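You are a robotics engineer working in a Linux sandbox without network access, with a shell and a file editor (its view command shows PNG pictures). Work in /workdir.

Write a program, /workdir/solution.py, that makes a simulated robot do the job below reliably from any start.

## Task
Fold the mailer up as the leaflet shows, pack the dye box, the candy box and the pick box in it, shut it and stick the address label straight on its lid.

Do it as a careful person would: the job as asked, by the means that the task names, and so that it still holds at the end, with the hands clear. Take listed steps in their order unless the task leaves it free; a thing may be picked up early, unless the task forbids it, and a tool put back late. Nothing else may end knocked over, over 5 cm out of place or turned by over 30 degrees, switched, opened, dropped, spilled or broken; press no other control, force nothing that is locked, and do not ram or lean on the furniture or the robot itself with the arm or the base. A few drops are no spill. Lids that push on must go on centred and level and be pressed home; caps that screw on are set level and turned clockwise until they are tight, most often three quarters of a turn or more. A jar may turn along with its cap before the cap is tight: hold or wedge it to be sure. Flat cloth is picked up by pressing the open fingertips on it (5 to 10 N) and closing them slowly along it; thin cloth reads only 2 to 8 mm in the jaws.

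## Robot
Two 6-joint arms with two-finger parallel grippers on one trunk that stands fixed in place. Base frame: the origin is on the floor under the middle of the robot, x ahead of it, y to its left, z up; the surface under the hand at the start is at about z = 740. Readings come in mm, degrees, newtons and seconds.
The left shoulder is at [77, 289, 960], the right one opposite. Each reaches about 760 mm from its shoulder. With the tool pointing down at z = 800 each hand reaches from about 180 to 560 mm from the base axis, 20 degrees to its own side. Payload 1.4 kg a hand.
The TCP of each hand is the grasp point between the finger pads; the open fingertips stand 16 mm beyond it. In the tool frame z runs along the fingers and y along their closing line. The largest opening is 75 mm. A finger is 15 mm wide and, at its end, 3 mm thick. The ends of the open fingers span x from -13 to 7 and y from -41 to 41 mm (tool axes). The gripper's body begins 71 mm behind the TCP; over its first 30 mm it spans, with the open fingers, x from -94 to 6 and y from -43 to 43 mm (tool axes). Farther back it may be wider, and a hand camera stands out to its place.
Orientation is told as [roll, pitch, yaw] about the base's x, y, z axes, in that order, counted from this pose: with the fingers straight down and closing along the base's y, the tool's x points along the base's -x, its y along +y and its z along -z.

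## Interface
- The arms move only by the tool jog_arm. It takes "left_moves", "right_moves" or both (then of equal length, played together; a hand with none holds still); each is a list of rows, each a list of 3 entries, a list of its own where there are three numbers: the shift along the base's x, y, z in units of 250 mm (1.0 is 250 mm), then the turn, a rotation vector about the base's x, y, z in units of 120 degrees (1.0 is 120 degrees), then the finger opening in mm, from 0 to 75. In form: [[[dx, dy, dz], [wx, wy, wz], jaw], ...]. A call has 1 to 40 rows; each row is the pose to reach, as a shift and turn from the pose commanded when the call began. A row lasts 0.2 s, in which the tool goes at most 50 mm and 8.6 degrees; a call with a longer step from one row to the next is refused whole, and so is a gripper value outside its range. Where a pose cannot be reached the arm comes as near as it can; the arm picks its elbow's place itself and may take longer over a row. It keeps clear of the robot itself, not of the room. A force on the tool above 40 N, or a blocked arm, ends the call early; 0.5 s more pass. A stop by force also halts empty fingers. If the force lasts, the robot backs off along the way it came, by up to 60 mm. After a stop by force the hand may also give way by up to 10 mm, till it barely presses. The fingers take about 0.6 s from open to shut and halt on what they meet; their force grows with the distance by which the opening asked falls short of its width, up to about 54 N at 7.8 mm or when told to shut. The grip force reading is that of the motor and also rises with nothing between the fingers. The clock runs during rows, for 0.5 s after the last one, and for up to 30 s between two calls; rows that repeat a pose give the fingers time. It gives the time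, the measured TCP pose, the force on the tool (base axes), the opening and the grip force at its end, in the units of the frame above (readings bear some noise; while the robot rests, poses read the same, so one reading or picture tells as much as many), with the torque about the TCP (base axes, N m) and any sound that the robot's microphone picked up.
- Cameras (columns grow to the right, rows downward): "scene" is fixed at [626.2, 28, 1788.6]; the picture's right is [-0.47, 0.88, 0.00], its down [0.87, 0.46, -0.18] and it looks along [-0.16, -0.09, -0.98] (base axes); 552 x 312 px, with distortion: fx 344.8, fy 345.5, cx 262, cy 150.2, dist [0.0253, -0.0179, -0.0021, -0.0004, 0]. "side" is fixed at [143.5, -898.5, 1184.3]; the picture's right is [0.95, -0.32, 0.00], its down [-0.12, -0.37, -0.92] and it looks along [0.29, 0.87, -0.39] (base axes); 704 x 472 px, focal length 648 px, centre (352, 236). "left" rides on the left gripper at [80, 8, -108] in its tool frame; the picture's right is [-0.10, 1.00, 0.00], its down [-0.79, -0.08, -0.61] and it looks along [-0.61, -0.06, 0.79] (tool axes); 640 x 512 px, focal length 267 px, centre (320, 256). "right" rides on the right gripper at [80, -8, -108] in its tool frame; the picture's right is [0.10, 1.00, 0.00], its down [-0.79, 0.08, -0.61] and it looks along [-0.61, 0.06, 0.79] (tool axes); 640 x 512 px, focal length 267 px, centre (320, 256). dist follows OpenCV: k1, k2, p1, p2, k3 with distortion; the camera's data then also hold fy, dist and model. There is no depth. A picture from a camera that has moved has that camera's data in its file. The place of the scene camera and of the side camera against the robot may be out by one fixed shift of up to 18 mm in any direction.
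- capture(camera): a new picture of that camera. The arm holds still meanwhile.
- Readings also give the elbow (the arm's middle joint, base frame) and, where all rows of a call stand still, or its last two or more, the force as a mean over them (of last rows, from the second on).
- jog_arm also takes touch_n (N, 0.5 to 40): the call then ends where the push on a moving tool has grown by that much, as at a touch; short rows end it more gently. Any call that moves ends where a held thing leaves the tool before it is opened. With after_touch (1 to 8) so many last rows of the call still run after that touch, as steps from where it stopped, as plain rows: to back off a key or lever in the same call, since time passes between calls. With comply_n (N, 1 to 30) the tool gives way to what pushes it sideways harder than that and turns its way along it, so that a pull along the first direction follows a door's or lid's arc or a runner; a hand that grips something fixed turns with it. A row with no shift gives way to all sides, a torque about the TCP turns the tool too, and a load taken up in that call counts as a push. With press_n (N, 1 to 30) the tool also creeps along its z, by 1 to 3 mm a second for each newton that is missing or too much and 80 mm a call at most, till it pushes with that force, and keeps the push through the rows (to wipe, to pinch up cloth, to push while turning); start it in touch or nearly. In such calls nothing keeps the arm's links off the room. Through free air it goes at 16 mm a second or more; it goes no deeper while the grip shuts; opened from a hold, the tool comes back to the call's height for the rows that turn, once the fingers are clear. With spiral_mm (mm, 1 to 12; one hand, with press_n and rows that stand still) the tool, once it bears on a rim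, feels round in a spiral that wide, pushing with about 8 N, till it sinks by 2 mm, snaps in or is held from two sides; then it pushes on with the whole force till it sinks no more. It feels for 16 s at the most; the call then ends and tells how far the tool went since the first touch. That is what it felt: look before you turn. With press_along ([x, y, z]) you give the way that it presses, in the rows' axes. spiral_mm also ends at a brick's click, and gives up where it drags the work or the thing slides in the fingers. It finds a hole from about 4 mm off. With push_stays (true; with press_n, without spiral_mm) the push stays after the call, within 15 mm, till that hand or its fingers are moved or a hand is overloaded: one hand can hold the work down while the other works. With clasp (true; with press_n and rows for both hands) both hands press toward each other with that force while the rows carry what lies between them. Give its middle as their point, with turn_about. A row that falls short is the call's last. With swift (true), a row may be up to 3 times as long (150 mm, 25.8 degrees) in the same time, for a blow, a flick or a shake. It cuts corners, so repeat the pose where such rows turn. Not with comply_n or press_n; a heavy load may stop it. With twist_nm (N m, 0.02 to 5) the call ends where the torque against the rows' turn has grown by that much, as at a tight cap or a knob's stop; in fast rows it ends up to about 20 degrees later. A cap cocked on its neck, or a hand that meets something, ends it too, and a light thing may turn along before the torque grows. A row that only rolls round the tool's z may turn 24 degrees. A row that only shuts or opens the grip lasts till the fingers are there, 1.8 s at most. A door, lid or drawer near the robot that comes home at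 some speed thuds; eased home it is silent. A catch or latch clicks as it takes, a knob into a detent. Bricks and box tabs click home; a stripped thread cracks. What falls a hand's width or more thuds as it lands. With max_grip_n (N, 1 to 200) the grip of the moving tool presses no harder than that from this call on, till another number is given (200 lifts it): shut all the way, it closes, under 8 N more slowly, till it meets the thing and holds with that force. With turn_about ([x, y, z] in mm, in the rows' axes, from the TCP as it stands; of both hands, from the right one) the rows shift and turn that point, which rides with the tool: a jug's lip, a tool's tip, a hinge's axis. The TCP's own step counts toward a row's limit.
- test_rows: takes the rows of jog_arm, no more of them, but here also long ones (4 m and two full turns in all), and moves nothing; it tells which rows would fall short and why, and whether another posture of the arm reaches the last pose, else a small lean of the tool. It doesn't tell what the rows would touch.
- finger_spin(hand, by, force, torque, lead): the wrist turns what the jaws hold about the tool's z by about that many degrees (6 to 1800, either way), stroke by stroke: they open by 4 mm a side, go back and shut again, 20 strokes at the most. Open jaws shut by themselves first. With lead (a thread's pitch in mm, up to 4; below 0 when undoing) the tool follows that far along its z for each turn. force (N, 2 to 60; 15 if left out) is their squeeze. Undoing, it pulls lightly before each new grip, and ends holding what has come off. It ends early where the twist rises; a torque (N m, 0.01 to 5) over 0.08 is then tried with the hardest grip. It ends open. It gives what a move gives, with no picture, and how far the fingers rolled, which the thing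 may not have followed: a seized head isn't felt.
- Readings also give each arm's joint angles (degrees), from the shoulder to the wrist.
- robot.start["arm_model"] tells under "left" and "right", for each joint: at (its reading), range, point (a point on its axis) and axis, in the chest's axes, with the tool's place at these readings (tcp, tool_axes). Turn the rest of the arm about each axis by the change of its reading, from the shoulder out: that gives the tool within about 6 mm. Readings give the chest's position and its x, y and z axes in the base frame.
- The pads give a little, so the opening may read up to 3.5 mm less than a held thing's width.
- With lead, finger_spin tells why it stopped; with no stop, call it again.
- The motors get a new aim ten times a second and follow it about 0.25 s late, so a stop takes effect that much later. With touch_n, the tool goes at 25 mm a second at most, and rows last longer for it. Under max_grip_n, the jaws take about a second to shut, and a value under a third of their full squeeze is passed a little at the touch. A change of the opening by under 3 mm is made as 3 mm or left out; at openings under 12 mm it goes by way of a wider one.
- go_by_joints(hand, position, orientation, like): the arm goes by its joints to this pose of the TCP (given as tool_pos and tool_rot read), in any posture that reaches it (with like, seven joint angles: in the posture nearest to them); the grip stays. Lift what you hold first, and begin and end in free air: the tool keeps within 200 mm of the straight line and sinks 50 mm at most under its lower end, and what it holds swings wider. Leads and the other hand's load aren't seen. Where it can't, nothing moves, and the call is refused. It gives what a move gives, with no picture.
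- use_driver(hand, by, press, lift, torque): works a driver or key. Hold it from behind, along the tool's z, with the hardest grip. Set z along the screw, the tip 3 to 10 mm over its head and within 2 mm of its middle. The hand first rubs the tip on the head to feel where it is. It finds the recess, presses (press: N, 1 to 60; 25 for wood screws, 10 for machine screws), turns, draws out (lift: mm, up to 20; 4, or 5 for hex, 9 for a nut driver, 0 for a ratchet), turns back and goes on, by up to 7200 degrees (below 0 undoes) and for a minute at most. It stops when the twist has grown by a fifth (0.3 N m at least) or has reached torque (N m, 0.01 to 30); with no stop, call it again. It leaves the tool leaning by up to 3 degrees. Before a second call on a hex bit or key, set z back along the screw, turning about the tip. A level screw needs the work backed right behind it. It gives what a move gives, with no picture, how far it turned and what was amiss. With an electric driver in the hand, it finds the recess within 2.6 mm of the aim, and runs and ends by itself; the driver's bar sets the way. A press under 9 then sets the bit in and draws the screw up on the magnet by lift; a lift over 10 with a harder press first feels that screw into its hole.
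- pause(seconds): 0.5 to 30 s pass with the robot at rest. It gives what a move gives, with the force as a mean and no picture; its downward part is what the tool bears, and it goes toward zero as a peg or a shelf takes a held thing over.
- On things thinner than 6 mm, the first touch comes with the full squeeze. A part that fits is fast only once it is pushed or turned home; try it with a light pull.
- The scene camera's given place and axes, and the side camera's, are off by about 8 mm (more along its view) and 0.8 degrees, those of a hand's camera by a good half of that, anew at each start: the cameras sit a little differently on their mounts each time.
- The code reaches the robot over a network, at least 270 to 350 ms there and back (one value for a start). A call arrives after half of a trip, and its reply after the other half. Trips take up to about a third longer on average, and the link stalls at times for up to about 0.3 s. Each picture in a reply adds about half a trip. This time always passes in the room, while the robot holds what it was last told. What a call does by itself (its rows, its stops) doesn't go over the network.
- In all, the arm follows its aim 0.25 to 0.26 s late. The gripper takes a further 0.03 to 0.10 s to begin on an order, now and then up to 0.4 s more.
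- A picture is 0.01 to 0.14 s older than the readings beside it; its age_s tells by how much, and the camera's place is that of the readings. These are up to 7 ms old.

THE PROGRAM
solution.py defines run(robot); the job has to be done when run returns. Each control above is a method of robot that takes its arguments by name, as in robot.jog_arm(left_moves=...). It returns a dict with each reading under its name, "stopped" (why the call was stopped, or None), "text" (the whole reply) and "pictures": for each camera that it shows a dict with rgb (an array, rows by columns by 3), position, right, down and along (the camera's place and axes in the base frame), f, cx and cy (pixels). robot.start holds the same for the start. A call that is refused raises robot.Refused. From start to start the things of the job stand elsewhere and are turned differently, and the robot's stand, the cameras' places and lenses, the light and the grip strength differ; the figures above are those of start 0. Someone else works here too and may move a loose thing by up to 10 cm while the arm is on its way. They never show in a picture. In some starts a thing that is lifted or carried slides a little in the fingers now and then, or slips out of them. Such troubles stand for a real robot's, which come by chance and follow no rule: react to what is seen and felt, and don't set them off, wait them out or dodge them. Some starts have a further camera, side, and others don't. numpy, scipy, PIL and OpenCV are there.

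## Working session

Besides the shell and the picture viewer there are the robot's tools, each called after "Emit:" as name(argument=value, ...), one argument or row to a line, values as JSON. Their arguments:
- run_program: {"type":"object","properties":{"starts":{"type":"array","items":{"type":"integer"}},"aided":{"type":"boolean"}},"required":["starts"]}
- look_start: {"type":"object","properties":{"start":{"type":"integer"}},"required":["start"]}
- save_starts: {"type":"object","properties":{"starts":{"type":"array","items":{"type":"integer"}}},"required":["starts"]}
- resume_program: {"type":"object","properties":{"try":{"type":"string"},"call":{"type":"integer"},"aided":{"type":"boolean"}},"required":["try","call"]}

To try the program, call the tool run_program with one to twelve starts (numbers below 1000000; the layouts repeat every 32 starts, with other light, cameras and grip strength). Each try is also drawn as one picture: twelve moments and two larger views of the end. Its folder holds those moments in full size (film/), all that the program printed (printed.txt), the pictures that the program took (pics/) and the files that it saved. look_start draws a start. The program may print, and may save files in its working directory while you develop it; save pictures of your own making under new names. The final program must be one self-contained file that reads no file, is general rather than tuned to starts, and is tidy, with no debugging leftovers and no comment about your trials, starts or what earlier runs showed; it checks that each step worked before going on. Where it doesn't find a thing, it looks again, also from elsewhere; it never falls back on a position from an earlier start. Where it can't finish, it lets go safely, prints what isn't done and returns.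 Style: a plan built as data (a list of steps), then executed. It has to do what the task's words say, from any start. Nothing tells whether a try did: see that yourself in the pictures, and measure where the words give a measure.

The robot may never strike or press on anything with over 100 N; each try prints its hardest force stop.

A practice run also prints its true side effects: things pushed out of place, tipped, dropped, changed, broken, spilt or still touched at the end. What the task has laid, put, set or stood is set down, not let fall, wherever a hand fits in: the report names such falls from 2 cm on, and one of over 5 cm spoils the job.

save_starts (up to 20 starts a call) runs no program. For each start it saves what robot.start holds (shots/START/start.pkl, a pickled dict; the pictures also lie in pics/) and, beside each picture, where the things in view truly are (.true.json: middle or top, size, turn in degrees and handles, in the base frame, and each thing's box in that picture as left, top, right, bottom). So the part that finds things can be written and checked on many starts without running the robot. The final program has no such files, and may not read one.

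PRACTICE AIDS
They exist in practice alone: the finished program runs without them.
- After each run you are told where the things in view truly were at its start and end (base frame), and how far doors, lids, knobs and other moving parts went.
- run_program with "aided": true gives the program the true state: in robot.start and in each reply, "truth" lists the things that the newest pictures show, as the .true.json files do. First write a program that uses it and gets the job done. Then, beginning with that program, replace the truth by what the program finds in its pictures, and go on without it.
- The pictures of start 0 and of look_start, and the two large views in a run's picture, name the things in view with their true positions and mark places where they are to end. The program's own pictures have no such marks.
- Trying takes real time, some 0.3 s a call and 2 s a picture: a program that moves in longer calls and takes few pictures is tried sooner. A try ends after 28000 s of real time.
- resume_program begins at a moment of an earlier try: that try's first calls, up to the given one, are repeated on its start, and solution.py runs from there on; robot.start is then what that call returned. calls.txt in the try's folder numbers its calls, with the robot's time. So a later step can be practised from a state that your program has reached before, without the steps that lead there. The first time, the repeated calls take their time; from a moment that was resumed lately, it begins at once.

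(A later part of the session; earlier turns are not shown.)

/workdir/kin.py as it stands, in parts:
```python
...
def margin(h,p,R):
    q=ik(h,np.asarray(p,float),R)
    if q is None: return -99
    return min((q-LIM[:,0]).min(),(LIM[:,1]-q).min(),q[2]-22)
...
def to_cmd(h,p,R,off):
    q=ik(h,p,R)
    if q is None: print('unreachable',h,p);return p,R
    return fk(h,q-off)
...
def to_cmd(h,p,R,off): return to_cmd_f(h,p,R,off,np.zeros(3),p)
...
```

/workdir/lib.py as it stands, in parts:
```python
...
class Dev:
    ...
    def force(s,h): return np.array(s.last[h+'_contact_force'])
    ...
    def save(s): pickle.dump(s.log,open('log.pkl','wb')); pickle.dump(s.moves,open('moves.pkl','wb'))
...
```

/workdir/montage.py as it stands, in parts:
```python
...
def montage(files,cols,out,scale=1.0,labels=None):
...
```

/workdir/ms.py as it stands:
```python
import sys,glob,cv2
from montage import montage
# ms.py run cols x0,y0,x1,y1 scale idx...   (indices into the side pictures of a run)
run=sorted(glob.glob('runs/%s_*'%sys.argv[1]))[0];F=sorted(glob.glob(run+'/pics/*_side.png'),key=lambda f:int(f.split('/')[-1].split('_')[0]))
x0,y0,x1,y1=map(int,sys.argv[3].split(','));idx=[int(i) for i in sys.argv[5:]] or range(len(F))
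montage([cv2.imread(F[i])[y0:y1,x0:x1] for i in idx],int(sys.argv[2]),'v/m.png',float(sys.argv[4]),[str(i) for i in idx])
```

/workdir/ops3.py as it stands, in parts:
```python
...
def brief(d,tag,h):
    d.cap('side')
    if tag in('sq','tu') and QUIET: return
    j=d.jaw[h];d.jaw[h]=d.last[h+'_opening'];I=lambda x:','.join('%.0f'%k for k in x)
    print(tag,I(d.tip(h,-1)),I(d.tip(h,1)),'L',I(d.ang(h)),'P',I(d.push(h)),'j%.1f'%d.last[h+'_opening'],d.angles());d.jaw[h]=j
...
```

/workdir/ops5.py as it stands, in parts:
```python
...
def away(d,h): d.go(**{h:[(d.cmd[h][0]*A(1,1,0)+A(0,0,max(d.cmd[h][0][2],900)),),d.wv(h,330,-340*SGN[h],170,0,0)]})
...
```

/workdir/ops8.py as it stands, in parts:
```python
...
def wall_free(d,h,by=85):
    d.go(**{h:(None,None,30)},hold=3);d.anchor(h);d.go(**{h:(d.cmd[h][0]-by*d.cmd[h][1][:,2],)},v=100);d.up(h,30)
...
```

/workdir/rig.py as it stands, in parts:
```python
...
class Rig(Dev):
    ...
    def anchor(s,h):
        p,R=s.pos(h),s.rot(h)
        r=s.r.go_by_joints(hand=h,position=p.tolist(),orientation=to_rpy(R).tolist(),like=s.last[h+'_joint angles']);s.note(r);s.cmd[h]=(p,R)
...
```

Emit:
resume_program(
  try="090_start28",
  call=456,
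  aided=true,
)

```text
start 28: the program ran to its end; ended at 918 s after 51 calls; force stops 0; side effects: pk box front is still touched; picture: runs/091_start28/film.png
truly, at the start (base frame, mm): mailer middle [398.0, -48.0, 741.0], turned -91.0 degrees; dye box middle [297.0, 176.0, 748.0], turned -103.0 degrees; mailer inside top [402.0, -48.0, 743.0], turned -91.0 degrees; candy box middle [419.0, 259.0, 748.0], turned -114.0 degrees; pick box middle [312.0, -389.0, 748.0], turned 175.0 degrees; address label middle [557.0, -285.0, 815.0], turned -121.0 degrees; mailer left front ear middle [308.0, 79.0, 741.0], turned to -0.0 degrees (shut 90.0, open 0.0); mailer right front ear middle [303.0, -173.0, 741.0], turned to -0.0 degrees (shut 90.0, open 0.0); mailer right outer wall middle [396.0, -187.0, 741.0], turned to -0.0 degrees (shut 90.0, open 0.0); mailer right wall top middle [395.0, -225.0, 741.0], turned to 0.0 degrees (shut 90.0, open 0.0); mailer left wall top middle [401.0, 128.0, 741.0], turned to 0.0 degrees (shut 90.0, open 0.0); mailer left outer wall middle [400.0, 90.0, 741.0], turned to -0.0 degrees (shut 90.0, open 0.0); mailer right inner wall middle [395.0, -263.0, 741.0], turned to 0.0 degrees (shut 90.0, open 0.0); mailer left inner wall middle [402.0, 166.0, 741.0], turned to 0.0 degrees (shut 90.0, open 0.0); mailer right back ear middle [489.0, -176.0, 741.0], turned to 0.0 degrees (shut 90.0, open 0.0); mailer front wall middle [304.0, -47.0, 741.0], turned to 0.0 degrees (shut 90.0, open 0.0)
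truly, at the end (base frame, mm): mailer middle [392.0, -14.0, 742.0], turned -94.0 degrees; dye box middle [262.0, 268.0, 748.0], turned -113.0 degrees; mailer inside top [396.0, -14.0, 743.0], turned -94.0 degrees; candy box middle [512.0, 267.0, 748.0], turned -1.0 degrees; pick box middle [312.0, -389.0, 748.0], turned 175.0 degrees; address label middle [557.0, -285.0, 815.0], turned -121.0 degrees; mailer left front ear middle [366.0, 88.0, 775.0], turned to 89.5 degrees (shut 90.0, open 0.0); mailer left wall top middle [399.0, 86.0, 812.0], turned to 84.8 degrees (shut 90.0, open 0.0); mailer left inner wall middle [399.0, 82.0, 778.0], turned to 94.6 degrees (shut 90.0, open 0.0); mailer left outer wall middle [399.0, 89.0, 777.0], turned to 89.6 degrees (shut 90.0, open 0.0); mailer tuck flap middle [423.0, -16.0, 930.0], turned to 84.3 degrees (shut 90.0, open 0.0); mailer front wall middle [333.0, -10.0, 776.0], turned to 89.5 degrees (shut 90.0, open 0.0); mailer left back ear middle [432.0, 83.0, 775.0], turned to 89.5 degrees (shut 90.0, open 0.0); mailer left lid wing middle [433.0, 75.0, 870.0], turned to 90.3 degrees (shut 90.0, open 0.0); mailer lid middle [453.0, -18.0, 869.0], turned to -1.3 degrees (shut 90.0, open 0.0); mailer right lid wing middle [420.0, -109.0, 870.0], turned to 88.3 degrees (shut 90.0, open 0.0)
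truly, parts that move: mailer left front ear turns from 90 (shut) to 0 (open) degrees: -0 at the start, -0 to 90 on the way, 89.5 at the end; mailer right front ear turns from 90 (shut) to 0 (open) degrees: -0 at the start, -0 to 89.6 on the way, 89.5 at the end; mailer right outer wall turns from 90 (shut) to 0 (open) degrees: -0 at the start, -0 to 89.8 on the way, 89.6 at the end; mailer right wall top turns from 90 (shut) to 0 (open) degrees: 0 at the start, 0 to 83.9 on the way, 83 at the end; mailer left wall top turns from 90 (shut) to 0 (open) degrees: 0 at the start, 0 to 85.4 on the way, 84.8 at the end; mailer left outer wall turns from 90 (shut) to 0 (open) degrees: -0 at the start, -0 to 90.3 on the way, 89.6 at the end; mailer right inner wall turns from 90 (shut) to 0 (open) degrees: 0 at the start, 0 to 96.5 on the way, 96.3 at the end; mailer left inner wall turns from 90 (shut) to 0 (open) degrees: 0 at the start, 0 to 95.5 on the way, 94.6 at the end
  >  t=824 M[391.0, -10.0] -93.0 t0 RLWw=88 RWT=83
hold 67,-62,46 67,-59,46 L 25,-0 P -2,1,-12 j2.6 M[390 -10 741] y-93.0 t0 BW=90 FW=90 L=-1 RFE=90 RIW=96 RLWw=88 ROW=90 RWT=83
w90 93,17,138 93,71,137 L 68,-1 P -2,1,1 j54.2 M[390 -10 742] y-93.0 t0 FW=90 L=1 LIW=95 LLWw=93 LWT=85 RFE=90 RIW=96 RLWw=88 ROW=90 RWT=83
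wtop 55,45,140 54,61,140 L 68,-0 P -2,-1,-0 j16.2 M[391 -11 741] y-94.0 t0 FW=90 L=1 LLWw=160 LWT=85 RFE=90 RIW=96 RLWw=88 ROW=90 RWT=83 TF=-1
  >  t=857 M[391.0, -11.0] -94.0 t0 BW=90 FW=90 LIW=95 LLWw=90 LOW=90 LWT=85 RFE=90 RIW=96 RLWw=88 ROW=90 RWT=83
  >  t=872 M[391.0, -11.0] -94.0 t0 BW=90 FW=90 LIW=95 LLWw=90 LOW=90 LWT=85 RFE=90 RIW=96 RLWw=88 ROW=90 RWT=83
hold 65,-61,45 65,-59,45 L 25,-0 P -1,1,-9 j2.6 M[390 -11 742] y-94.0 t0 BW=90 FW=90 LFE=90 LIW=95 LLWw=90 LOW=90 LWT=85 RFE=90 RIW=96
pinch 44,59,223 44,61,223 L 45,-1 P -0,-0,-1 j2.0 M[390 -11 741] y-94.0 t0 BW=90 FW=90 LFE=90 LIW=95 LLWw=90 LOW=90 LWT=85 RLWw=88 TF=-2
flap 43,63,189 43,63,191 L 79,79 P 0,1,-1 j2.0 M[390 -11 742] y-94.0 t0 FW=90 L=-12 LBE=90 LFE=90 LIW=95 LOW=90 LWT=85 RLWw=88 RWT=83 TF=95
   ! None ['the left forearm leant on something, up to 13 N: ']
   ! None ['the left forearm leant on something, up to 13 N: ']
  >  t=902 M[392.0, -14.0] -94.0 t1 BW=89 FW=90 LBE=90 LFE=90 LIW=95 LLWw=90 LOW=90 LWT=85 RFE=90 RIW=96 RLWw=88 ROW=90 RWT=83 TF=58
d100 31,14,177 31,60,174 L 23,-4 P -1,3,-2 j46.4 M[392 -14 741] y-94.0 t0 FW=90 L=4 LBE=90 LFE=90 LIW=95 LLWw=90 LOW=90 LWT=85 RLWw=88 TF=103
dtop 31,36,148 31,59,147 L 24,-3 P -2,2,-4 j22.9 M[392 -14 741] y-94.0 t0 FW=90 L=2 LFE=90 LIW=95 LLWw=90 LOW=90 LWT=85 RLWw=88 RWT=83 TF=152
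  >  t=917 M[392.0, -14.0] -94.0 t0 BW=90 FW=90 LBE=90 LFE=90 LIW=95 LLWw=90 LOW=90 LWT=85 RFE=90 RIW=96 RLWw=88 ROW=90 RWT=83 TF=84
```

```bash
cd /workdir; tail -1 runs/091_start28/calls.txt; cat >> ops8.py <<'EOF'
def tuck(d,h,u=10,out=12):
    def W(b,f,a,r,dz=0,F=0):
        e=A(-cs(b)[1],cs(b)[0]);K=A(59,71.6)+114.4*e;P1=K-a*e+1.4*cs(b);P2=K+r*A(-cs(b+f)[1],cs(b+f)[0])+1.4*cs(b+f);y=P1-P2
        return wp(d,h,(u,P2[0],P2[1]+dz),Rx(np.degrees(np.arctan2(y[1],y[0])))@Ry(out+13*max(0,1-b/40))@Rz(90)@BASE_R,np.hypot(*y),(0,0,-F),-1)
    def T(b,j,v=-12,F=5,bk=5):
        return wp(d,h,(u,v,73+(59-v)*np.tan(rad(90-b))+1),Rx(bk)@Ry(out)@Rz(90)@BASE_R,j,(0,0,-F),1)
    go=lambda W,**k:d.go(**{h:W},**k)
    p=W(0,90,0,42);p=(p[0]+A(8,0,0),p[1],58)
    go([(p[0]+A(0,0,60),*p[1:]),(p[0]+A(0,0,15),*p[1:])]);go([W(0,100,8,42,F=3),W(0,113,17,42,F=5)],v=30,hold=1);brief(d,'t0',h)
    go([W(b,113,17+b*.4,42-b*.08,F=5) for b in np.linspace(0,30,4)],v=40,hold=1);brief(d,'t30',h)
    go([W(b,113,17+b*.4,42-b*.08,F=5) for b in np.linspace(30,55,4)],v=40,hold=1);brief(d,'t55',h)
    go([W(b,112,17+b*.4,42-b*.1,F=5) for b in np.linspace(55,67,3)],v=30,hold=1);brief(d,'t67',h)
    go([T(68,72,-5,bk=15)],v=30,hold=1);brief(d,'open',h)
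    go([T(80,72,-10),T(90,72,-12,14,0)],v=30,hold=3);brief(d,'shut',h)
    d.up(h,60);see(d)
EOF
cat > solution.py <<'EOF'
import sys; sys.path.insert(0,'/workdir')
from ops8 import *
def run(robot):
    d=Rig(robot);see(d);d.anchor('right')
    away(d,'right');wall_free(d,'left',60);away(d,'left');see(d)
    tuck(d,'right')
    d.r.pause(seconds=20);see(d)
EOF
```

```text
507 918.0 s capture
```

Emit:
resume_program(
  try="091_start28",
  call=507,
  aided=true,
)

```text
start 28: the program ran to its end; ended at 980 s after 30 calls; force stops 0; side effects: none; picture: runs/092_start28/film.png
truly, at the start (base frame, mm): mailer middle [398.0, -48.0, 741.0], turned -91.0 degrees; dye box middle [297.0, 176.0, 748.0], turned -103.0 degrees; mailer inside top [402.0, -48.0, 743.0], turned -91.0 degrees; candy box middle [419.0, 259.0, 748.0], turned -114.0 degrees; pick box middle [312.0, -389.0, 748.0], turned 175.0 degrees; address label middle [557.0, -285.0, 815.0], turned -121.0 degrees; mailer left front ear middle [308.0, 79.0, 741.0], turned to -0.0 degrees (shut 90.0, open 0.0); mailer right front ear middle [303.0, -173.0, 741.0], turned to -0.0 degrees (shut 90.0, open 0.0); mailer right outer wall middle [396.0, -187.0, 741.0], turned to -0.0 degrees (shut 90.0, open 0.0); mailer right wall top middle [395.0, -225.0, 741.0], turned to 0.0 degrees (shut 90.0, open 0.0); mailer left wall top middle [401.0, 128.0, 741.0], turned to 0.0 degrees (shut 90.0, open 0.0); mailer left outer wall middle [400.0, 90.0, 741.0], turned to -0.0 degrees (shut 90.0, open 0.0); mailer right inner wall middle [395.0, -263.0, 741.0], turned to 0.0 degrees (shut 90.0, open 0.0); mailer left inner wall middle [402.0, 166.0, 741.0], turned to 0.0 degrees (shut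 90.0, open 0.0); mailer right back ear middle [489.0, -176.0, 741.0], turned to 0.0 degrees (shut 90.0, open 0.0); mailer front wall middle [304.0, -47.0, 741.0], turned to 0.0 degrees (shut 90.0, open 0.0)
truly, at the end (base frame, mm): mailer middle [454.0, -13.0, 741.0], turned -90.0 degrees; dye box middle [262.0, 268.0, 748.0], turned -113.0 degrees; mailer inside top [458.0, -13.0, 743.0], turned -90.0 degrees; candy box middle [512.0, 267.0, 748.0], turned -1.0 degrees; pick box middle [312.0, -389.0, 748.0], turned 175.0 degrees; address label middle [557.0, -285.0, 815.0], turned -121.0 degrees; mailer tuck flap middle [405.0, -14.0, 870.0], turned to 84.1 degrees (shut 90.0, open 0.0); mailer front wall middle [395.0, -14.0, 776.0], turned to 90.5 degrees (shut 90.0, open 0.0); mailer lid middle [470.0, -13.0, 851.0], turned to 45.1 degrees (shut 90.0, open 0.0); mailer right lid wing middle [453.0, -106.0, 832.0], turned to 88.4 degrees (shut 90.0, open 0.0); fresh egg middle [318.0, 356.0, 772.0], turned -90.0 degrees; mailer right front ear middle [422.0, -114.0, 775.0], turned to 89.5 degrees (shut 90.0, open 0.0); mailer right wall top middle [455.0, -114.0, 812.0], turned to 83.0 degrees (shut 90.0, open 0.0); fresh egg middle [390.0, 357.0, 772.0], turned -90.0 degrees; mailer left lid wing middle [452.0, 78.0, 832.0], turned to 90.2 degrees (shut 90.0, open 0.0); mailer right inner wall middle [455.0, -110.0, 778.0], turned to 96.4 degrees (shut 90.0, open 0.0)
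truly, parts that move: mailer left front ear turns from 90 (shut) to 0 (open) degrees: -0 at the start, -0 to -0 on the way, -0 at the end; mailer right front ear turns from 90 (shut) to 0 (open) degrees: -0 at the start, -0 to 89.5 on the way, 89.5 at the end; mailer right outer wall turns from 90 (shut) to 0 (open) degrees: -0 at the start, -0 to 89.7 on the way, 89.7 at the end; mailer right wall top turns from 90 (shut) to 0 (open) degrees: 0 at the start, 0 to 83.2 on the way, 83 at the end; mailer left wall top turns from 90 (shut) to 0 (open) degrees: 0 at the start, 0 to 84.8 on the way, 84.8 at the end; mailer left outer wall turns from 90 (shut) to 0 (open) degrees: -0 at the start, -0 to 89.6 on the way, 89.6 at the end; mailer right inner wall turns from 90 (shut) to 0 (open) degrees: 0 at the start, 0 to 96.4 on the way, 96.4 at the end; mailer left inner wall turns from 90 (shut) to 0 (open) degrees: 0 at the start, 0 to 94.6 on the way, 94.6 at the end
  >  t=918 M[392.0, -14.0] -94.0 t0 BW=90 FW=90 LBE=90 LIW=95 LLWw=90 LOW=90 LWT=85 RLWw=88 TF=84
  >  t=934 M[392.0, -14.0] -94.0 t0 BW=90 FW=90 LBE=90 LIW=95 LLWw=90 LOW=90 LWT=85 RIW=96 RLWw=88 ROW=90 RWT=83 TF=84
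t0 11,44,180 11,85,182 L 25,4 P -2,-6,-15 j40.3 M[393 -14 750] y-94.0 t9 BW=90 LLWw=90 LWT=85 RLWw=88 RWT=83 TF=107
t30 11,22,161 11,61,176 L 15,21 P 0,-13,-18 j41.2 M[392 -13 747] y-94.0 t5 BW=90 L=5 LLWw=90 LWT=85 RIW=96 RLWw=88 RWT=83 TF=116
t55 13,-50,96 13,-8,109 L 12,18 P -1,2,0 j44.1 M[434 -18 741] y-91.0 t0 FW=90 L=73 LIW=95 LLWw=90 LWT=85 RIW=96 RLWw=89 ROW=90 RWT=83 TF=66
t67 13,-55,76 12,-11,94 L 13,22 P -1,2,-0 j47.0 M[437 -17 741] y-91.0 t0 FW=90 L=80 LIW=95 LLWw=90 LWT=85 RIW=96 RLWw=89 ROW=90 RWT=83 TF=66
open 10,-77,79 10,-8,97 L 13,15 P 1,-2,-1 j72.2 M[449 -14 741] y-90.0 t0 FW=90 L=67 LLWw=90 LWT=85 RIW=96 RLWw=89 ROW=90 RWT=83 TF=75
shut 14,-94,67 15,-22,64 L 11,-2 P -0,-0,-2 j72.2 M[454 -13 741] y-90.0 t0 FW=90 L=50 LLWw=90 RIW=96 RLWw=88 ROW=90 RWT=83 TF=87
  >  t=957 M[454.0, -13.0] -90.0 t0 BW=90 FW=90 L=45 LBE=90 LIW=95 LLWw=90 LOW=90 LWT=85 RIW=96 RLWw=88 ROW=90 RWT=83 TF=84
  >  t=957 M[454.0, -13.0] -90.0 t0 BW=90 FW=90 L=45 LBE=90 LIW=95 LLWw=90 LOW=90 LWT=85 RIW=96 RLWw=88 ROW=90 RWT=83 TF=84
```

```bash
cd /workdir; sed -n 508,520p runs/092_start28/calls.txt | tr '\n' '|'; cat >> ops8.py <<'EOF'
def tuck(d,h,u=10,out=12):
    def W(b,f,a,r,dz=0,F=0,c=0):
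        e=A(-cs(b)[1],cs(b)[0]);K=A(59,71.6)+114.4*e;P1=K-a*e+(1.4+c)*cs(b);P2=K+r*A(-cs(b+f)[1],cs(b+f)[0])+1.4*cs(b+f);y=P1-P2
        return wp(d,h,(u,P2[0],P2[1]+dz),Rx(np.degrees(np.arctan2(y[1],y[0])))@Ry(out+13*max(0,1-b/40))@Rz(90)@BASE_R,np.hypot(*y),(0,0,-F),-1)
    def T(b,j,v=-12,F=5,bk=5):
        return wp(d,h,(u,v,73+(59-v)*np.tan(rad(90-b))+1),Rx(bk)@Ry(out)@Rz(90)@BASE_R,j,(0,0,-F),1)
    go=lambda W,**k:d.go(**{h:W},**k)
    go([W(0,90,0,44,60,c=10),W(0,90,0,44,15,c=10)]);go([W(0,100,10,44,F=3,c=8),W(0,108,17,44,F=5,c=4),W(0,113,20,44,F=5)],v=30,hold=2);brief(d,'t0',h)
    go([W(b,113,20+b*.35,44-b*.1,F=5) for b in np.linspace(0,30,4)],v=40,hold=1);brief(d,'t30',h)
    go([W(b,113,20+b*.35,44-b*.1,F=5) for b in np.linspace(30,55,4)],v=40,hold=1);brief(d,'t55',h)
    go([W(b,112,20+b*.35,44-b*.12,F=5) for b in np.linspace(55,67,3)],v=30,hold=1);brief(d,'t67',h)
    go([T(68,72,-5,bk=15)],v=30,hold=1);brief(d,'open',h)
    go([T(80,72,-10),T(90,72,-12,14,0)],v=30,hold=3);brief(d,'shut',h)
    d.up(h,60);see(d)
EOF
cat > solution.py <<'EOF'
import sys; sys.path.insert(0,'/workdir')
from ops8 import *
def run(robot):
    d=Rig(robot);see(d);d.anchor('right')
    tuck(d,'right')
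    d.r.pause(seconds=20);see(d)
EOF
```

```text
508 918.4 s capture|509 918.9 s capture|510 920.1 s go_by_joints|511 923.5 s jog_arm|512 926.3 s jog_arm|513 927.3 s go_by_joints|514 928.9 s jog_arm|515 930.4 s jog_arm|516 934.0 s jog_arm|517 934.4 s capture|518 934.9 s capture|519 938.6 s jog_arm|520 941.1 s jog_arm|
```

Emit:
resume_program(
  try="092_start28",
  call=518,
  aided=true,
)

```text
start 28: the program ran to its end; ended at 984 s after 22 calls; force stops 0; side effects: none; picture: runs/093_start28/film.png
truly, at the start (base frame, mm): mailer middle [398.0, -48.0, 741.0], turned -91.0 degrees; dye box middle [297.0, 176.0, 748.0], turned -103.0 degrees; mailer inside top [402.0, -48.0, 743.0], turned -91.0 degrees; candy box middle [419.0, 259.0, 748.0], turned -114.0 degrees; pick box middle [312.0, -389.0, 748.0], turned 175.0 degrees; address label middle [557.0, -285.0, 815.0], turned -121.0 degrees; mailer left front ear middle [308.0, 79.0, 741.0], turned to -0.0 degrees (shut 90.0, open 0.0); mailer right front ear middle [303.0, -173.0, 741.0], turned to -0.0 degrees (shut 90.0, open 0.0); mailer right outer wall middle [396.0, -187.0, 741.0], turned to -0.0 degrees (shut 90.0, open 0.0); mailer right wall top middle [395.0, -225.0, 741.0], turned to 0.0 degrees (shut 90.0, open 0.0); mailer left wall top middle [401.0, 128.0, 741.0], turned to 0.0 degrees (shut 90.0, open 0.0); mailer left outer wall middle [400.0, 90.0, 741.0], turned to -0.0 degrees (shut 90.0, open 0.0); mailer right inner wall middle [395.0, -263.0, 741.0], turned to 0.0 degrees (shut 90.0, open 0.0); mailer left inner wall middle [402.0, 166.0, 741.0], turned to 0.0 degrees (shut 90.0, open 0.0); mailer right back ear middle [489.0, -176.0, 741.0], turned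 to 0.0 degrees (shut 90.0, open 0.0); mailer front wall middle [304.0, -47.0, 741.0], turned to 0.0 degrees (shut 90.0, open 0.0)
truly, at the end (base frame, mm): mailer middle [385.0, -15.0, 741.0], turned -96.0 degrees; dye box middle [262.0, 268.0, 748.0], turned -113.0 degrees; candy box middle [512.0, 267.0, 748.0], turned -1.0 degrees; pick box middle [312.0, -389.0, 748.0], turned 175.0 degrees; address label middle [557.0, -285.0, 815.0], turned -121.0 degrees; mailer lid middle [386.0, -15.0, 809.0], turned to 91.0 degrees (shut 90.0, open 0.0); mailer front wall middle [326.0, -9.0, 776.0], turned to 89.3 degrees (shut 90.0, open 0.0); mailer tuck flap middle [329.0, -9.0, 776.0], turned to 88.7 degrees (shut 90.0, open 0.0); mailer right wall top middle [375.0, -115.0, 812.0], turned to 83.0 degrees (shut 90.0, open 0.0); mailer right lid wing middle [377.0, -107.0, 783.0], turned to 89.2 degrees (shut 90.0, open 0.0); mailer right front ear middle [342.0, -111.0, 775.0], turned to 89.5 degrees (shut 90.0, open 0.0); mailer right inner wall middle [376.0, -111.0, 778.0], turned to 96.4 degrees (shut 90.0, open 0.0); mailer right outer wall middle [375.0, -118.0, 777.0], turned to 89.6 degrees (shut 90.0, open 0.0); mailer left wall top middle [396.0, 85.0, 812.0], turned to 84.8 degrees (shut 90.0, open 0.0); mailer back wall middle [443.0, -21.0, 777.0], turned to 91.1 degrees (shut 90.0, open 0.0); mailer right back ear middle [407.0, -118.0, 775.0], turned to 89.5 degrees (shut 90.0, open 0.0)
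truly, parts that move: mailer left front ear turns from 90 (shut) to 0 (open) degrees: -0 at the start, -0 to -0 on the way, -0 at the end; mailer right front ear turns from 90 (shut) to 0 (open) degrees: -0 at the start, -0 to 89.5 on the way, 89.5 at the end; mailer right outer wall turns from 90 (shut) to 0 (open) degrees: -0 at the start, -0 to 89.7 on the way, 89.6 at the end; mailer right wall top turns from 90 (shut) to 0 (open) degrees: 0 at the start, 0 to 83 on the way, 83 at the end; mailer left wall top turns from 90 (shut) to 0 (open) degrees: 0 at the start, 0 to 84.8 on the way, 84.8 at the end; mailer left outer wall turns from 90 (shut) to 0 (open) degrees: -0 at the start, -0 to 89.6 on the way, 89.6 at the end; mailer right inner wall turns from 90 (shut) to 0 (open) degrees: 0 at the start, 0 to 96.4 on the way, 96.4 at the end; mailer left inner wall turns from 90 (shut) to 0 (open) degrees: 0 at the start, 0 to 94.6 on the way, 94.6 at the end
  >  t=935 M[392.0, -14.0] -94.0 t0 RLWw=88 ROW=90 RWT=83
t0 13,18,169 13,60,165 L 24,-6 P -2,2,-5 j42.3 M[392 -14 741] y-94.0 t0 BW=90 L=3 LLWw=90 LWT=85 RBE=90 RLWw=88 RWT=83 TF=114
t30 9,-19,138 9,23,145 L 16,9 P 1,-2,-1 j42.6 M[390 -14 741] y-94.0 t0 BW=91 FW=90 L=26 LLWw=90 LWT=85 RIW=96 RLWw=88 ROW=90 RWT=83 TF=124
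t55 10,-47,97 10,-6,112 L 13,20 P -0,1,-1 j44.1 M[390 -14 741] y-94.0 t0 BW=91 FW=90 L=60 LLWw=90 LWT=85 RIW=96 RLWw=89 ROW=90 RWT=83 TF=115
t67 10,-51,79 10,-9,98 L 13,25 P -0,1,-4 j45.8 M[391 -15 741] y-95.0 t0 BW=91 FW=90 L=71 LLWw=90 RBE=90 RIW=96 RLWw=89 ROW=90 RWT=83 TF=113
open 8,-69,82 7,-0,103 L 13,17 P 1,-4,-4 j71.9 M[388 -15 741] y-96.0 t0 BW=91 FW=89 L=62 LLWw=90 LWT=85 RIW=96 RLWw=89 ROW=90 RWT=83 TF=106
shut 9,-80,69 9,-8,71 L 12,1 P 2,-6,-5 j71.9 M[387 -15 741] y-96.0 t0 BW=91 FW=89 L=91 LLWw=90 RBE=90 RIW=96 RLWw=89 ROW=90 RWT=83 TF=89
  >  t=961 M[385.0, -15.0] -96.0 t0 BW=91 FW=89 L=91 LLWw=90 LWT=85 RBE=90 RIW=96 RLWw=89 ROW=90 RWT=83 TF=89
  >  t=961 M[385.0, -15.0] -96.0 t0 BW=91 FW=89 L=91 LLWw=90 LWT=85 RBE=90 RIW=96 RLWw=89 ROW=90 RWT=83 TF=89
```

```bash
cd /workdir; tail -1 runs/093_start28/calls.txt; cat montage.py; python - <<'EOF'
import json,glob,numpy as np
for s in range(32):
    T={}
    for f in glob.glob(f'shots/{s}/pics/*.true.json'):
        d=json.load(open(f))
        for t in (d if isinstance(d,list) else d.get('things',d)): T[t['name']]=t
    l=T.get('address label');m=T['mailer']
    if s==0: print(l,[k for k in T])
    print(s,m['centre'][:2],m['yaw'],'L',l and (l['centre'],l['yaw']),end=' | ' if s%2==0 else '\n')
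EOF
cat > solution.py <<'EOF'
import sys; sys.path.insert(0,'/workdir')
from ops8 import *
def run(robot):
    d=Rig(robot);see(d);h='right';d.anchor(h)
    t=d.T['address label'];c=A(*t['centre']);e=A(*cs(t['yaw']+90),0)
    for yaw,bk,r,z in((0,55,110,20),(0,20,60,60),(60,60,60,30)):
        R=Rz(t['yaw'])@Rz(yaw)@Rx(bk)@BASE_R;tip=c-Rz(yaw)@e*r+A(0,0,z)
        print(margin(h,tip-16*R[:,2],R));d.go(right=[(d.cmd[h][0]+A(0,0,50),),(*to_cmd(h,tip-16*R[:,2],R,d.off[h]),75)],hold=1);d.cap(h)
    d.cap('side');d.save()
EOF
```

```text
540 983.4 s capture
import sys,cv2,numpy as np
def montage(files,cols,out,scale=1.0,labels=None):
    ims=[cv2.imread(f) if isinstance(f,str) else f for f in files]
    ims=[cv2.resize(i,None,fx=scale,fy=scale,interpolation=cv2.INTER_AREA if scale<1 else cv2.INTER_CUBIC) for i in ims]
    h=max(i.shape[0] for i in ims);w=max(i.shape[1] for i in ims)
    rows=(len(ims)+cols-1)//cols
    M=np.zeros((rows*h,cols*w,3),np.uint8)
    for k,i in enumerate(ims):
        r,c=divmod(k,cols);M[r*h:r*h+i.shape[0],c*w:c*w+i.shape[1]]=i
        l=labels[k] if labels else (files[k][-28:] if isinstance(files[k],str) else str(k))
        cv2.putText(M,l,(c*w+4,r*h+14),0,0.45,(0,255,255),1)
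    cv2.imwrite(out,M)
if __name__=='__main__':
    montage(sys.argv[4:],int(sys.argv[2]),sys.argv[1],float(sys.argv[3]))
{'name': 'address label', 'centre': [571.0, -367.0, 815.0], 'size': [95.0, 95.0, 0.0], 'yaw': -100.0, 'tilt': 0, 'foot_top_z': [814.0, 816.0], 'box': [39, 333, 110, 368]} ['mailer', 'dye box', 'mailer inside', 'candy box', 'pick box', 'address label', 'mailer left back ear', 'mailer left lid wing', 'mailer right lid wing', 'mailer left outer wall', 'mailer left wall top', 'mailer left inner wall', 'mailer back wall', 'mailer lid', 'mailer tuck flap', 'mailer right back ear']
0 [522.0, -44.0] 79.0 L ([571.0, -367.0, 815.0], -100.0) | 1 [521.0, -17.0] 122.0 L ([439.0, -350.0, 815.0], -115.0)
2 [328.0, -88.0] -100.0 L ([457.0, -404.0, 815.0], -84.0) | 3 [424.0, -26.0] -99.0 L ([547.0, -272.0, 815.0], -117.0)
4 [340.0, -74.0] -57.0 L ([516.0, -380.0, 815.0], -90.0) | 5 [392.0, -123.0] -113.0 L ([598.0, -422.0, 815.0], -88.0)
6 [320.0, -88.0] -102.0 L ([575.0, -322.0, 815.0], -87.0) | 7 [313.0, -97.0] -90.0 L ([569.0, -409.0, 815.0], -86.0)
8 [321.0, -42.0] -112.0 L ([535.0, -357.0, 815.0], -112.0) | 9 [363.0, -172.0] -86.0 L ([625.0, -429.0, 815.0], -97.0)
10 [358.0, -62.0] -99.0 L ([598.0, -321.0, 815.0], -117.0) | 11 [370.0, -152.0] -73.0 L ([571.0, -407.0, 815.0], -78.0)
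12 [309.0, -67.0] -104.0 L ([518.0, -306.0, 815.0], -90.0) | 13 [318.0, -29.0] -107.0 L ([583.0, -328.0, 815.0], -71.0)
14 [476.0, -186.0] 14.0 L ([537.0, -398.0, 815.0], -88.0) | 15 [478.0, -156.0] -108.0 L ([698.0, -420.0, 815.0], -94.0)
16 [433.0, -197.0] -97.0 L ([681.0, -429.0, 815.0], -86.0) | 17 [417.0, -70.0] -64.0 L ([631.0, -251.0, 815.0], -73.0)
18 [354.0, -52.0] -74.0 L ([573.0, -320.0, 815.0], -86.0) | 19 [275.0, -99.0] -71.0 L ([420.0, -352.0, 815.0], -98.0)
20 [370.0, -91.0] -109.0 L ([651.0, -428.0, 815.0], -86.0) | 21 [451.0, -50.0] -105.0 L ([652.0, -317.0, 815.0], -74.0)
22 [423.0, -106.0] -106.0 L ([698.0, -410.0, 815.0], -89.0) | 23 [373.0, -153.0] -113.0 L ([632.0, -425.0, 815.0], -118.0)
24 [379.0, -37.0] -121.0 L ([485.0, -357.0, 815.0], -103.0) | 25 [381.0, -57.0] -88.0 L ([562.0, -318.0, 815.0], -86.0)
26 [371.0, -60.0] -111.0 L ([616.0, -345.0, 815.0], -111.0) | 27 [320.0, -134.0] -99.0 L ([449.0, -407.0, 815.0], -101.0)
28 [398.0, -48.0] -91.0 L ([557.0, -285.0, 815.0], -121.0) | 29 [331.0, -44.0] -89.0 L ([457.0, -257.0, 815.0], -96.0)
30 [432.0, 31.0] -89.0 L ([575.0, -278.0, 815.0], -76.0) | 31 [339.0, -15.0] -75.0 L ([481.0, -283.0, 815.0], -83.0)
```

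Emit:
resume_program(
  try="093_start28",
  call=540,
  aided=true,
)

```text
start 28: the program ran to its end; ended at 998 s after 10 calls; force stops 0; side effects: none; picture: runs/094_start28/film.png
truly, at the start (base frame, mm): mailer middle [398.0, -48.0, 741.0], turned -91.0 degrees; dye box middle [297.0, 176.0, 748.0], turned -103.0 degrees; mailer inside top [402.0, -48.0, 743.0], turned -91.0 degrees; candy box middle [419.0, 259.0, 748.0], turned -114.0 degrees; pick box middle [312.0, -389.0, 748.0], turned 175.0 degrees; address label middle [557.0, -285.0, 815.0], turned -121.0 degrees; mailer left front ear middle [308.0, 79.0, 741.0], turned to -0.0 degrees (shut 90.0, open 0.0); mailer right front ear middle [303.0, -173.0, 741.0], turned to -0.0 degrees (shut 90.0, open 0.0); mailer right outer wall middle [396.0, -187.0, 741.0], turned to -0.0 degrees (shut 90.0, open 0.0); mailer right wall top middle [395.0, -225.0, 741.0], turned to 0.0 degrees (shut 90.0, open 0.0); mailer left wall top middle [401.0, 128.0, 741.0], turned to 0.0 degrees (shut 90.0, open 0.0); mailer left outer wall middle [400.0, 90.0, 741.0], turned to -0.0 degrees (shut 90.0, open 0.0); mailer right inner wall middle [395.0, -263.0, 741.0], turned to 0.0 degrees (shut 90.0, open 0.0); mailer left inner wall middle [402.0, 166.0, 741.0], turned to 0.0 degrees (shut 90.0, open 0.0); mailer right back ear middle [489.0, -176.0, 741.0], turned to 0.0 degrees (shut 90.0, open 0.0); mailer front wall middle [304.0, -47.0, 741.0], turned to 0.0 degrees (shut 90.0, open 0.0)
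truly, at the end (base frame, mm): mailer middle [385.0, -15.0, 741.0], turned -96.0 degrees; dye box middle [262.0, 268.0, 748.0], turned -113.0 degrees; mailer inside top [389.0, -15.0, 743.0], turned -96.0 degrees; candy box middle [512.0, 267.0, 748.0], turned -1.0 degrees; pick box middle [312.0, -389.0, 748.0], turned 175.0 degrees; address label middle [557.0, -285.0, 815.0], turned -121.0 degrees; label feeder middle [587.0, -303.0, 777.0], turned -121.0 degrees; fresh egg middle [318.0, 356.0, 772.0], turned -90.0 degrees; fresh egg middle [390.0, 357.0, 772.0], turned -90.0 degrees; fresh egg middle [318.0, 418.0, 772.0], turned -90.0 degrees; fresh egg middle [390.0, 419.0, 772.0], turned -90.0 degrees; pulp tray middle [354.0, 419.0, 749.0], turned -90.0 degrees; fresh egg middle [318.0, 480.0, 772.0], turned -90.0 degrees; fresh egg middle [390.0, 481.0, 772.0], turned -90.0 degrees; mailer right back ear middle [407.0, -118.0, 775.0], turned to 89.5 degrees (shut 90.0, open 0.0); mailer right wall top middle [375.0, -115.0, 812.0], turned to 83.0 degrees (shut 90.0, open 0.0)
truly, parts that move: mailer left front ear turns from 90 (shut) to 0 (open) degrees: -0 at the start, -0 to -0 on the way, -0 at the end; mailer right front ear turns from 90 (shut) to 0 (open) degrees: -0 at the start, -0 to -0 on the way, -0 at the end; mailer right outer wall turns from 90 (shut) to 0 (open) degrees: -0 at the start, -0 to 89.7 on the way, 89.6 at the end; mailer right wall top turns from 90 (shut) to 0 (open) degrees: 0 at the start, 0 to 83 on the way, 83 at the end; mailer left wall top turns from 90 (shut) to 0 (open) degrees: 0 at the start, 0 to 84.8 on the way, 84.8 at the end; mailer left outer wall turns from 90 (shut) to 0 (open) degrees: -0 at the start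, -0 to -0 on the way, -0 at the end; mailer right inner wall turns from 90 (shut) to 0 (open) degrees: 0 at the start, 0 to 96.4 on the way, 96.4 at the end; mailer left inner wall turns from 90 (shut) to 0 (open) degrees: 0 at the start, 0 to 0 on the way, 0 at the end
  >  t=983 M[385.0, -15.0] -96.0 t0 BW=91 FW=89 L=91 LWT=85 RBE=90 RIW=96 RLWw=89 ROW=90 RWT=83 TF=89
44.136212803913054
38.84731295927021
42.72988208428899
```

```bash
cd /workdir; R=$(ls -d runs/* | tail -1); python - <<EOF
import cv2,glob
from montage import montage
F=sorted(glob.glob('$R/pics/*_right.png'));S=sorted(glob.glob('$R/pics/*_side.png'))[-1]
montage([cv2.imread(f)[:400,60:580] for f in F[-3:]]+[cv2.resize(cv2.imread(S)[150:400,330:655],None,fx=1.6,fy=1.6)],2,'v/m.png',1.1)
EOF
```

```text
(no output)
```

View /workdir/v/m.png

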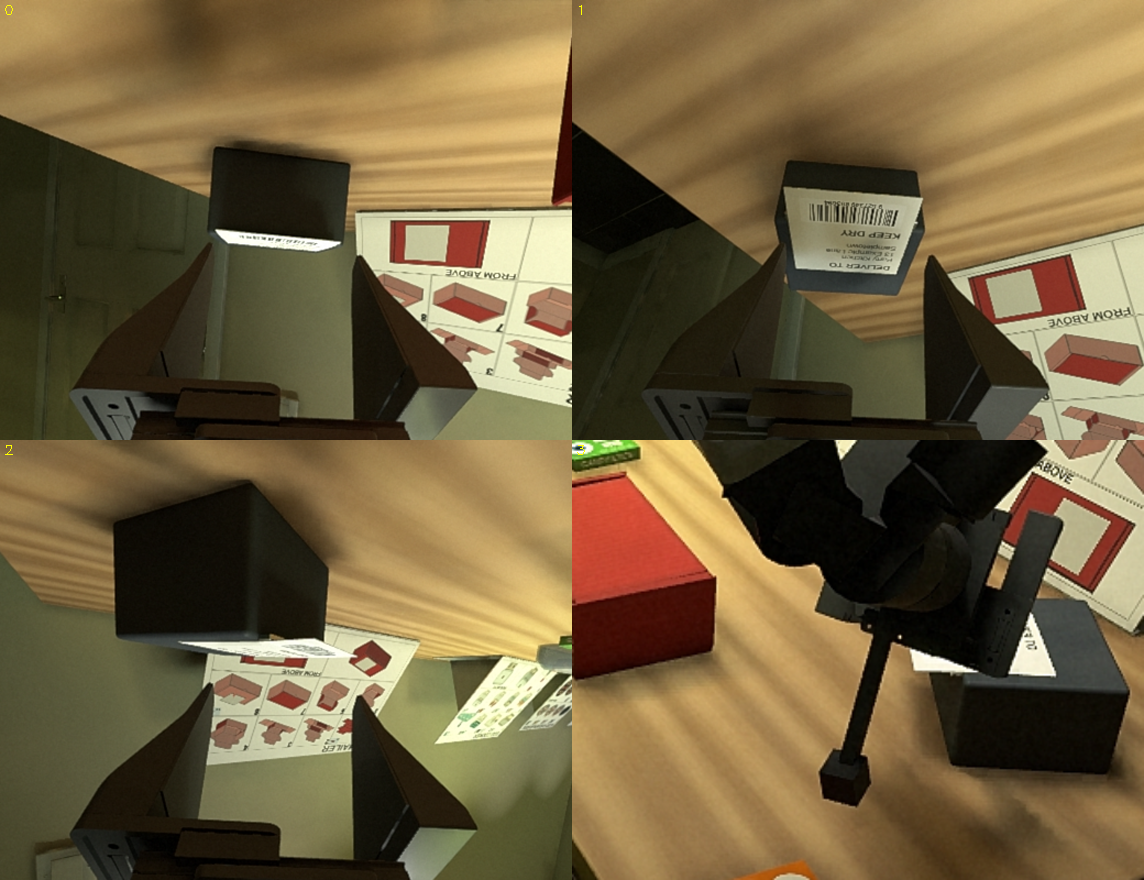

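```bash
cd /workdir; cat >> ops8.py <<'EOF'
def lab(d,tag):
    d.cap('side');d.cap('scene');t=d.T['address label'];print(tag,{k:v for k,v in t.items() if k not in('name','box')},'j',d.last['right_opening'],d.force('right'),'address label' in d.fresh)
def label_take(d,h='right',lean=62,deep=14):
    t=d.T['address label'];d.c,d.Q=A(*t['centre']),Rz(t['yaw']);R=Rx(lean)@Rz(90)@BASE_R
    W=lambda v,z,j:wp(d,h,(0,v,75+z),R,j)
    go=lambda W,**k:d.go(**{h:W},**k);v=-47.5+deep
    go([W(v-50,70,30),W(v-40,5,30)],hold=1);go(W(v-3,0,30),v=50,hold=2);lab(d,'around')
    go(W(v,0,0),v=30,hold=4,max_grip_n=200);lab(d,'pinched')
    go([W(v-10,10,0),W(v-40,30,0)],v=30,hold=1);lab(d,'pulling')
    go([W(v-70,60,0),W(v-70,110,0)],v=50,hold=1);lab(d,'free')
EOF
cat > solution.py <<'EOF'
import sys; sys.path.insert(0,'/workdir')
from ops8 import *
def run(robot):
    d=Rig(robot);see(d);h='right';d.anchor(h)
    label_take(d)
EOF
```

```text
(no output)
```

Emit:
resume_program(
  try="093_start28",
  call=540,
  aided=true,
)

```text
start 28: the program crashed; ended at 985 s after 2 calls; force stops 0; side effects: none; picture: runs/095_start28/film.png
truly, at the start (base frame, mm): mailer middle [398.0, -48.0, 741.0], turned -91.0 degrees; dye box middle [297.0, 176.0, 748.0], turned -103.0 degrees; mailer inside top [402.0, -48.0, 743.0], turned -91.0 degrees; candy box middle [419.0, 259.0, 748.0], turned -114.0 degrees; pick box middle [312.0, -389.0, 748.0], turned 175.0 degrees; address label middle [557.0, -285.0, 815.0], turned -121.0 degrees; mailer left front ear middle [308.0, 79.0, 741.0], turned to -0.0 degrees (shut 90.0, open 0.0); mailer right front ear middle [303.0, -173.0, 741.0], turned to -0.0 degrees (shut 90.0, open 0.0); mailer right outer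 wall middle [396.0, -187.0, 741.0], turned to -0.0 degrees (shut 90.0, open 0.0); mailer right wall top middle [395.0, -225.0, 741.0], turned to 0.0 degrees (shut 90.0, open 0.0); mailer left wall top middle [401.0, 128.0, 741.0], turned to 0.0 degrees (shut 90.0, open 0.0); mailer left outer wall middle [400.0, 90.0, 741.0], turned to -0.0 degrees (shut 90.0, open 0.0); mailer right inner wall middle [395.0, -263.0, 741.0], turned to 0.0 degrees (shut 90.0, open 0.0); mailer left inner wall middle [402.0, 166.0, 741.0], turned to 0.0 degrees (shut 90.0, open 0.0); mailer right back ear middle [489.0, -176.0, 741.0], turned to 0.0 degrees (shut 90.0, open 0.0); mailer front wall middle [304.0, -47.0, 741.0], turned to 0.0 degrees (shut 90.0, open 0.0)
truly, at the end (base frame, mm): dye box middle [262.0, 268.0, 748.0], turned -113.0 degrees; candy box middle [512.0, 267.0, 748.0], turned -1.0 degrees; pick box middle [312.0, -389.0, 748.0], turned 175.0 degrees; address label middle [557.0, -285.0, 815.0], turned -121.0 degrees; mailer lid middle [386.0, -15.0, 809.0], turned to 91.0 degrees (shut 90.0, open 0.0); mailer front wall middle [326.0, -9.0, 776.0], turned to 89.3 degrees (shut 90.0, open 0.0); mailer tuck flap middle [329.0, -9.0, 776.0], turned to 88.7 degrees (shut 90.0, open 0.0); mailer right wall top middle [375.0, -115.0, 812.0], turned to 83.0 degrees (shut 90.0, open 0.0); mailer right lid wing middle [377.0, -107.0, 783.0], turned to 89.2 degrees (shut 90.0, open 0.0); mailer right front ear middle [342.0, -111.0, 775.0], turned to 89.5 degrees (shut 90.0, open 0.0); mailer right inner wall middle [376.0, -111.0, 778.0], turned to 96.4 degrees (shut 90.0, open 0.0); mailer right outer wall middle [375.0, -118.0, 777.0], turned to 89.6 degrees (shut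 90.0, open 0.0); mailer left wall top middle [396.0, 85.0, 812.0], turned to 84.8 degrees (shut 90.0, open 0.0); mailer back wall middle [443.0, -21.0, 777.0], turned to 91.1 degrees (shut 90.0, open 0.0); mailer left lid wing middle [396.0, 76.0, 783.0], turned to 90.3 degrees (shut 90.0, open 0.0); fresh egg middle [318.0, 356.0, 772.0], turned -90.0 degrees
truly, parts that move: mailer left front ear turns from 90 (shut) to 0 (open) degrees: -0 at the start, -0 to -0 on the way, -0 at the end; mailer right front ear turns from 90 (shut) to 0 (open) degrees: -0 at the start, -0 to 89.5 on the way, 89.5 at the end; mailer right outer wall turns from 90 (shut) to 0 (open) degrees: -0 at the start, -0 to 89.6 on the way, 89.6 at the end; mailer right wall top turns from 90 (shut) to 0 (open) degrees: 0 at the start, 0 to 83 on the way, 83 at the end; mailer left wall top turns from 90 (shut) to 0 (open) degrees: 0 at the start, 0 to 84.8 on the way, 84.8 at the end; mailer left outer wall turns from 90 (shut) to 0 (open) degrees: -0 at the start, -0 to -0 on the way, -0 at the end; mailer right inner wall turns from 90 (shut) to 0 (open) degrees: 0 at the start, 0 to 96.4 on the way, 96.4 at the end; mailer left inner wall turns from 90 (shut) to 0 (open) degrees: 0 at the start, 0 to 0 on the way, 0 at the end
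Traceback (most recent call last):
  File "solution.py", line 4, in run
    d=Rig(robot);see(d);h='right';d.anchor(h)
                 ~~~^^^
  File "/workdir/ops2.py", line 4, in see
    d.cap('side');a=d.angles();d.cap('scene');d.look()
                                              ~~~~~~^^
  File "/workdir/rig.py", line 13, in look
    def look(s): s.c,s.Q=s.M()
                         ~~~^^
  File "/workdir/lib.py", line 34, in M
    m=s.T['mailer']; return np.array(m['centre']),Rz(m['yaw'])
      ~~~^^^^^^^^^^
KeyError: 'mailer'
```

```bash
cd /workdir; R=$(ls -d runs/* | tail -1); python ms.py ${R:5:3} 2 300,100,660,360 1.5 1 2 3 4
```

```text
Traceback (most recent call last):
  File "/workdir/ms.py", line 6, in <module>
    montage([cv2.imread(F[i])[y0:y1,x0:x1] for i in idx],int(sys.argv[2]),'v/m.png',float(sys.argv[4]),[str(i) for i in idx])
                        ~^^^
IndexError: list index out of range
```

View /workdir/v/m.png

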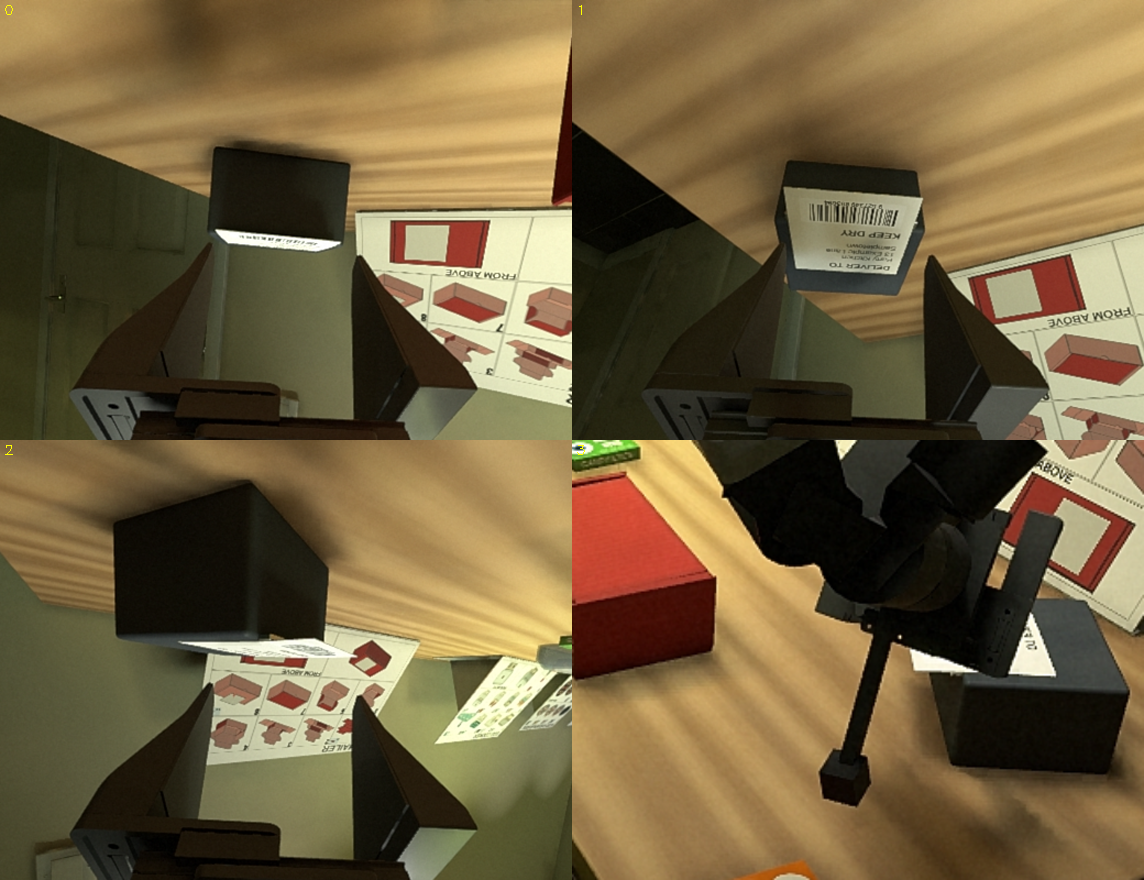

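```bash
cd /workdir; sed -i "s/d=Rig(robot);see(d);/d=Rig(robot);d.cap('scene');/" solution.py
```

```text
(no output)
```

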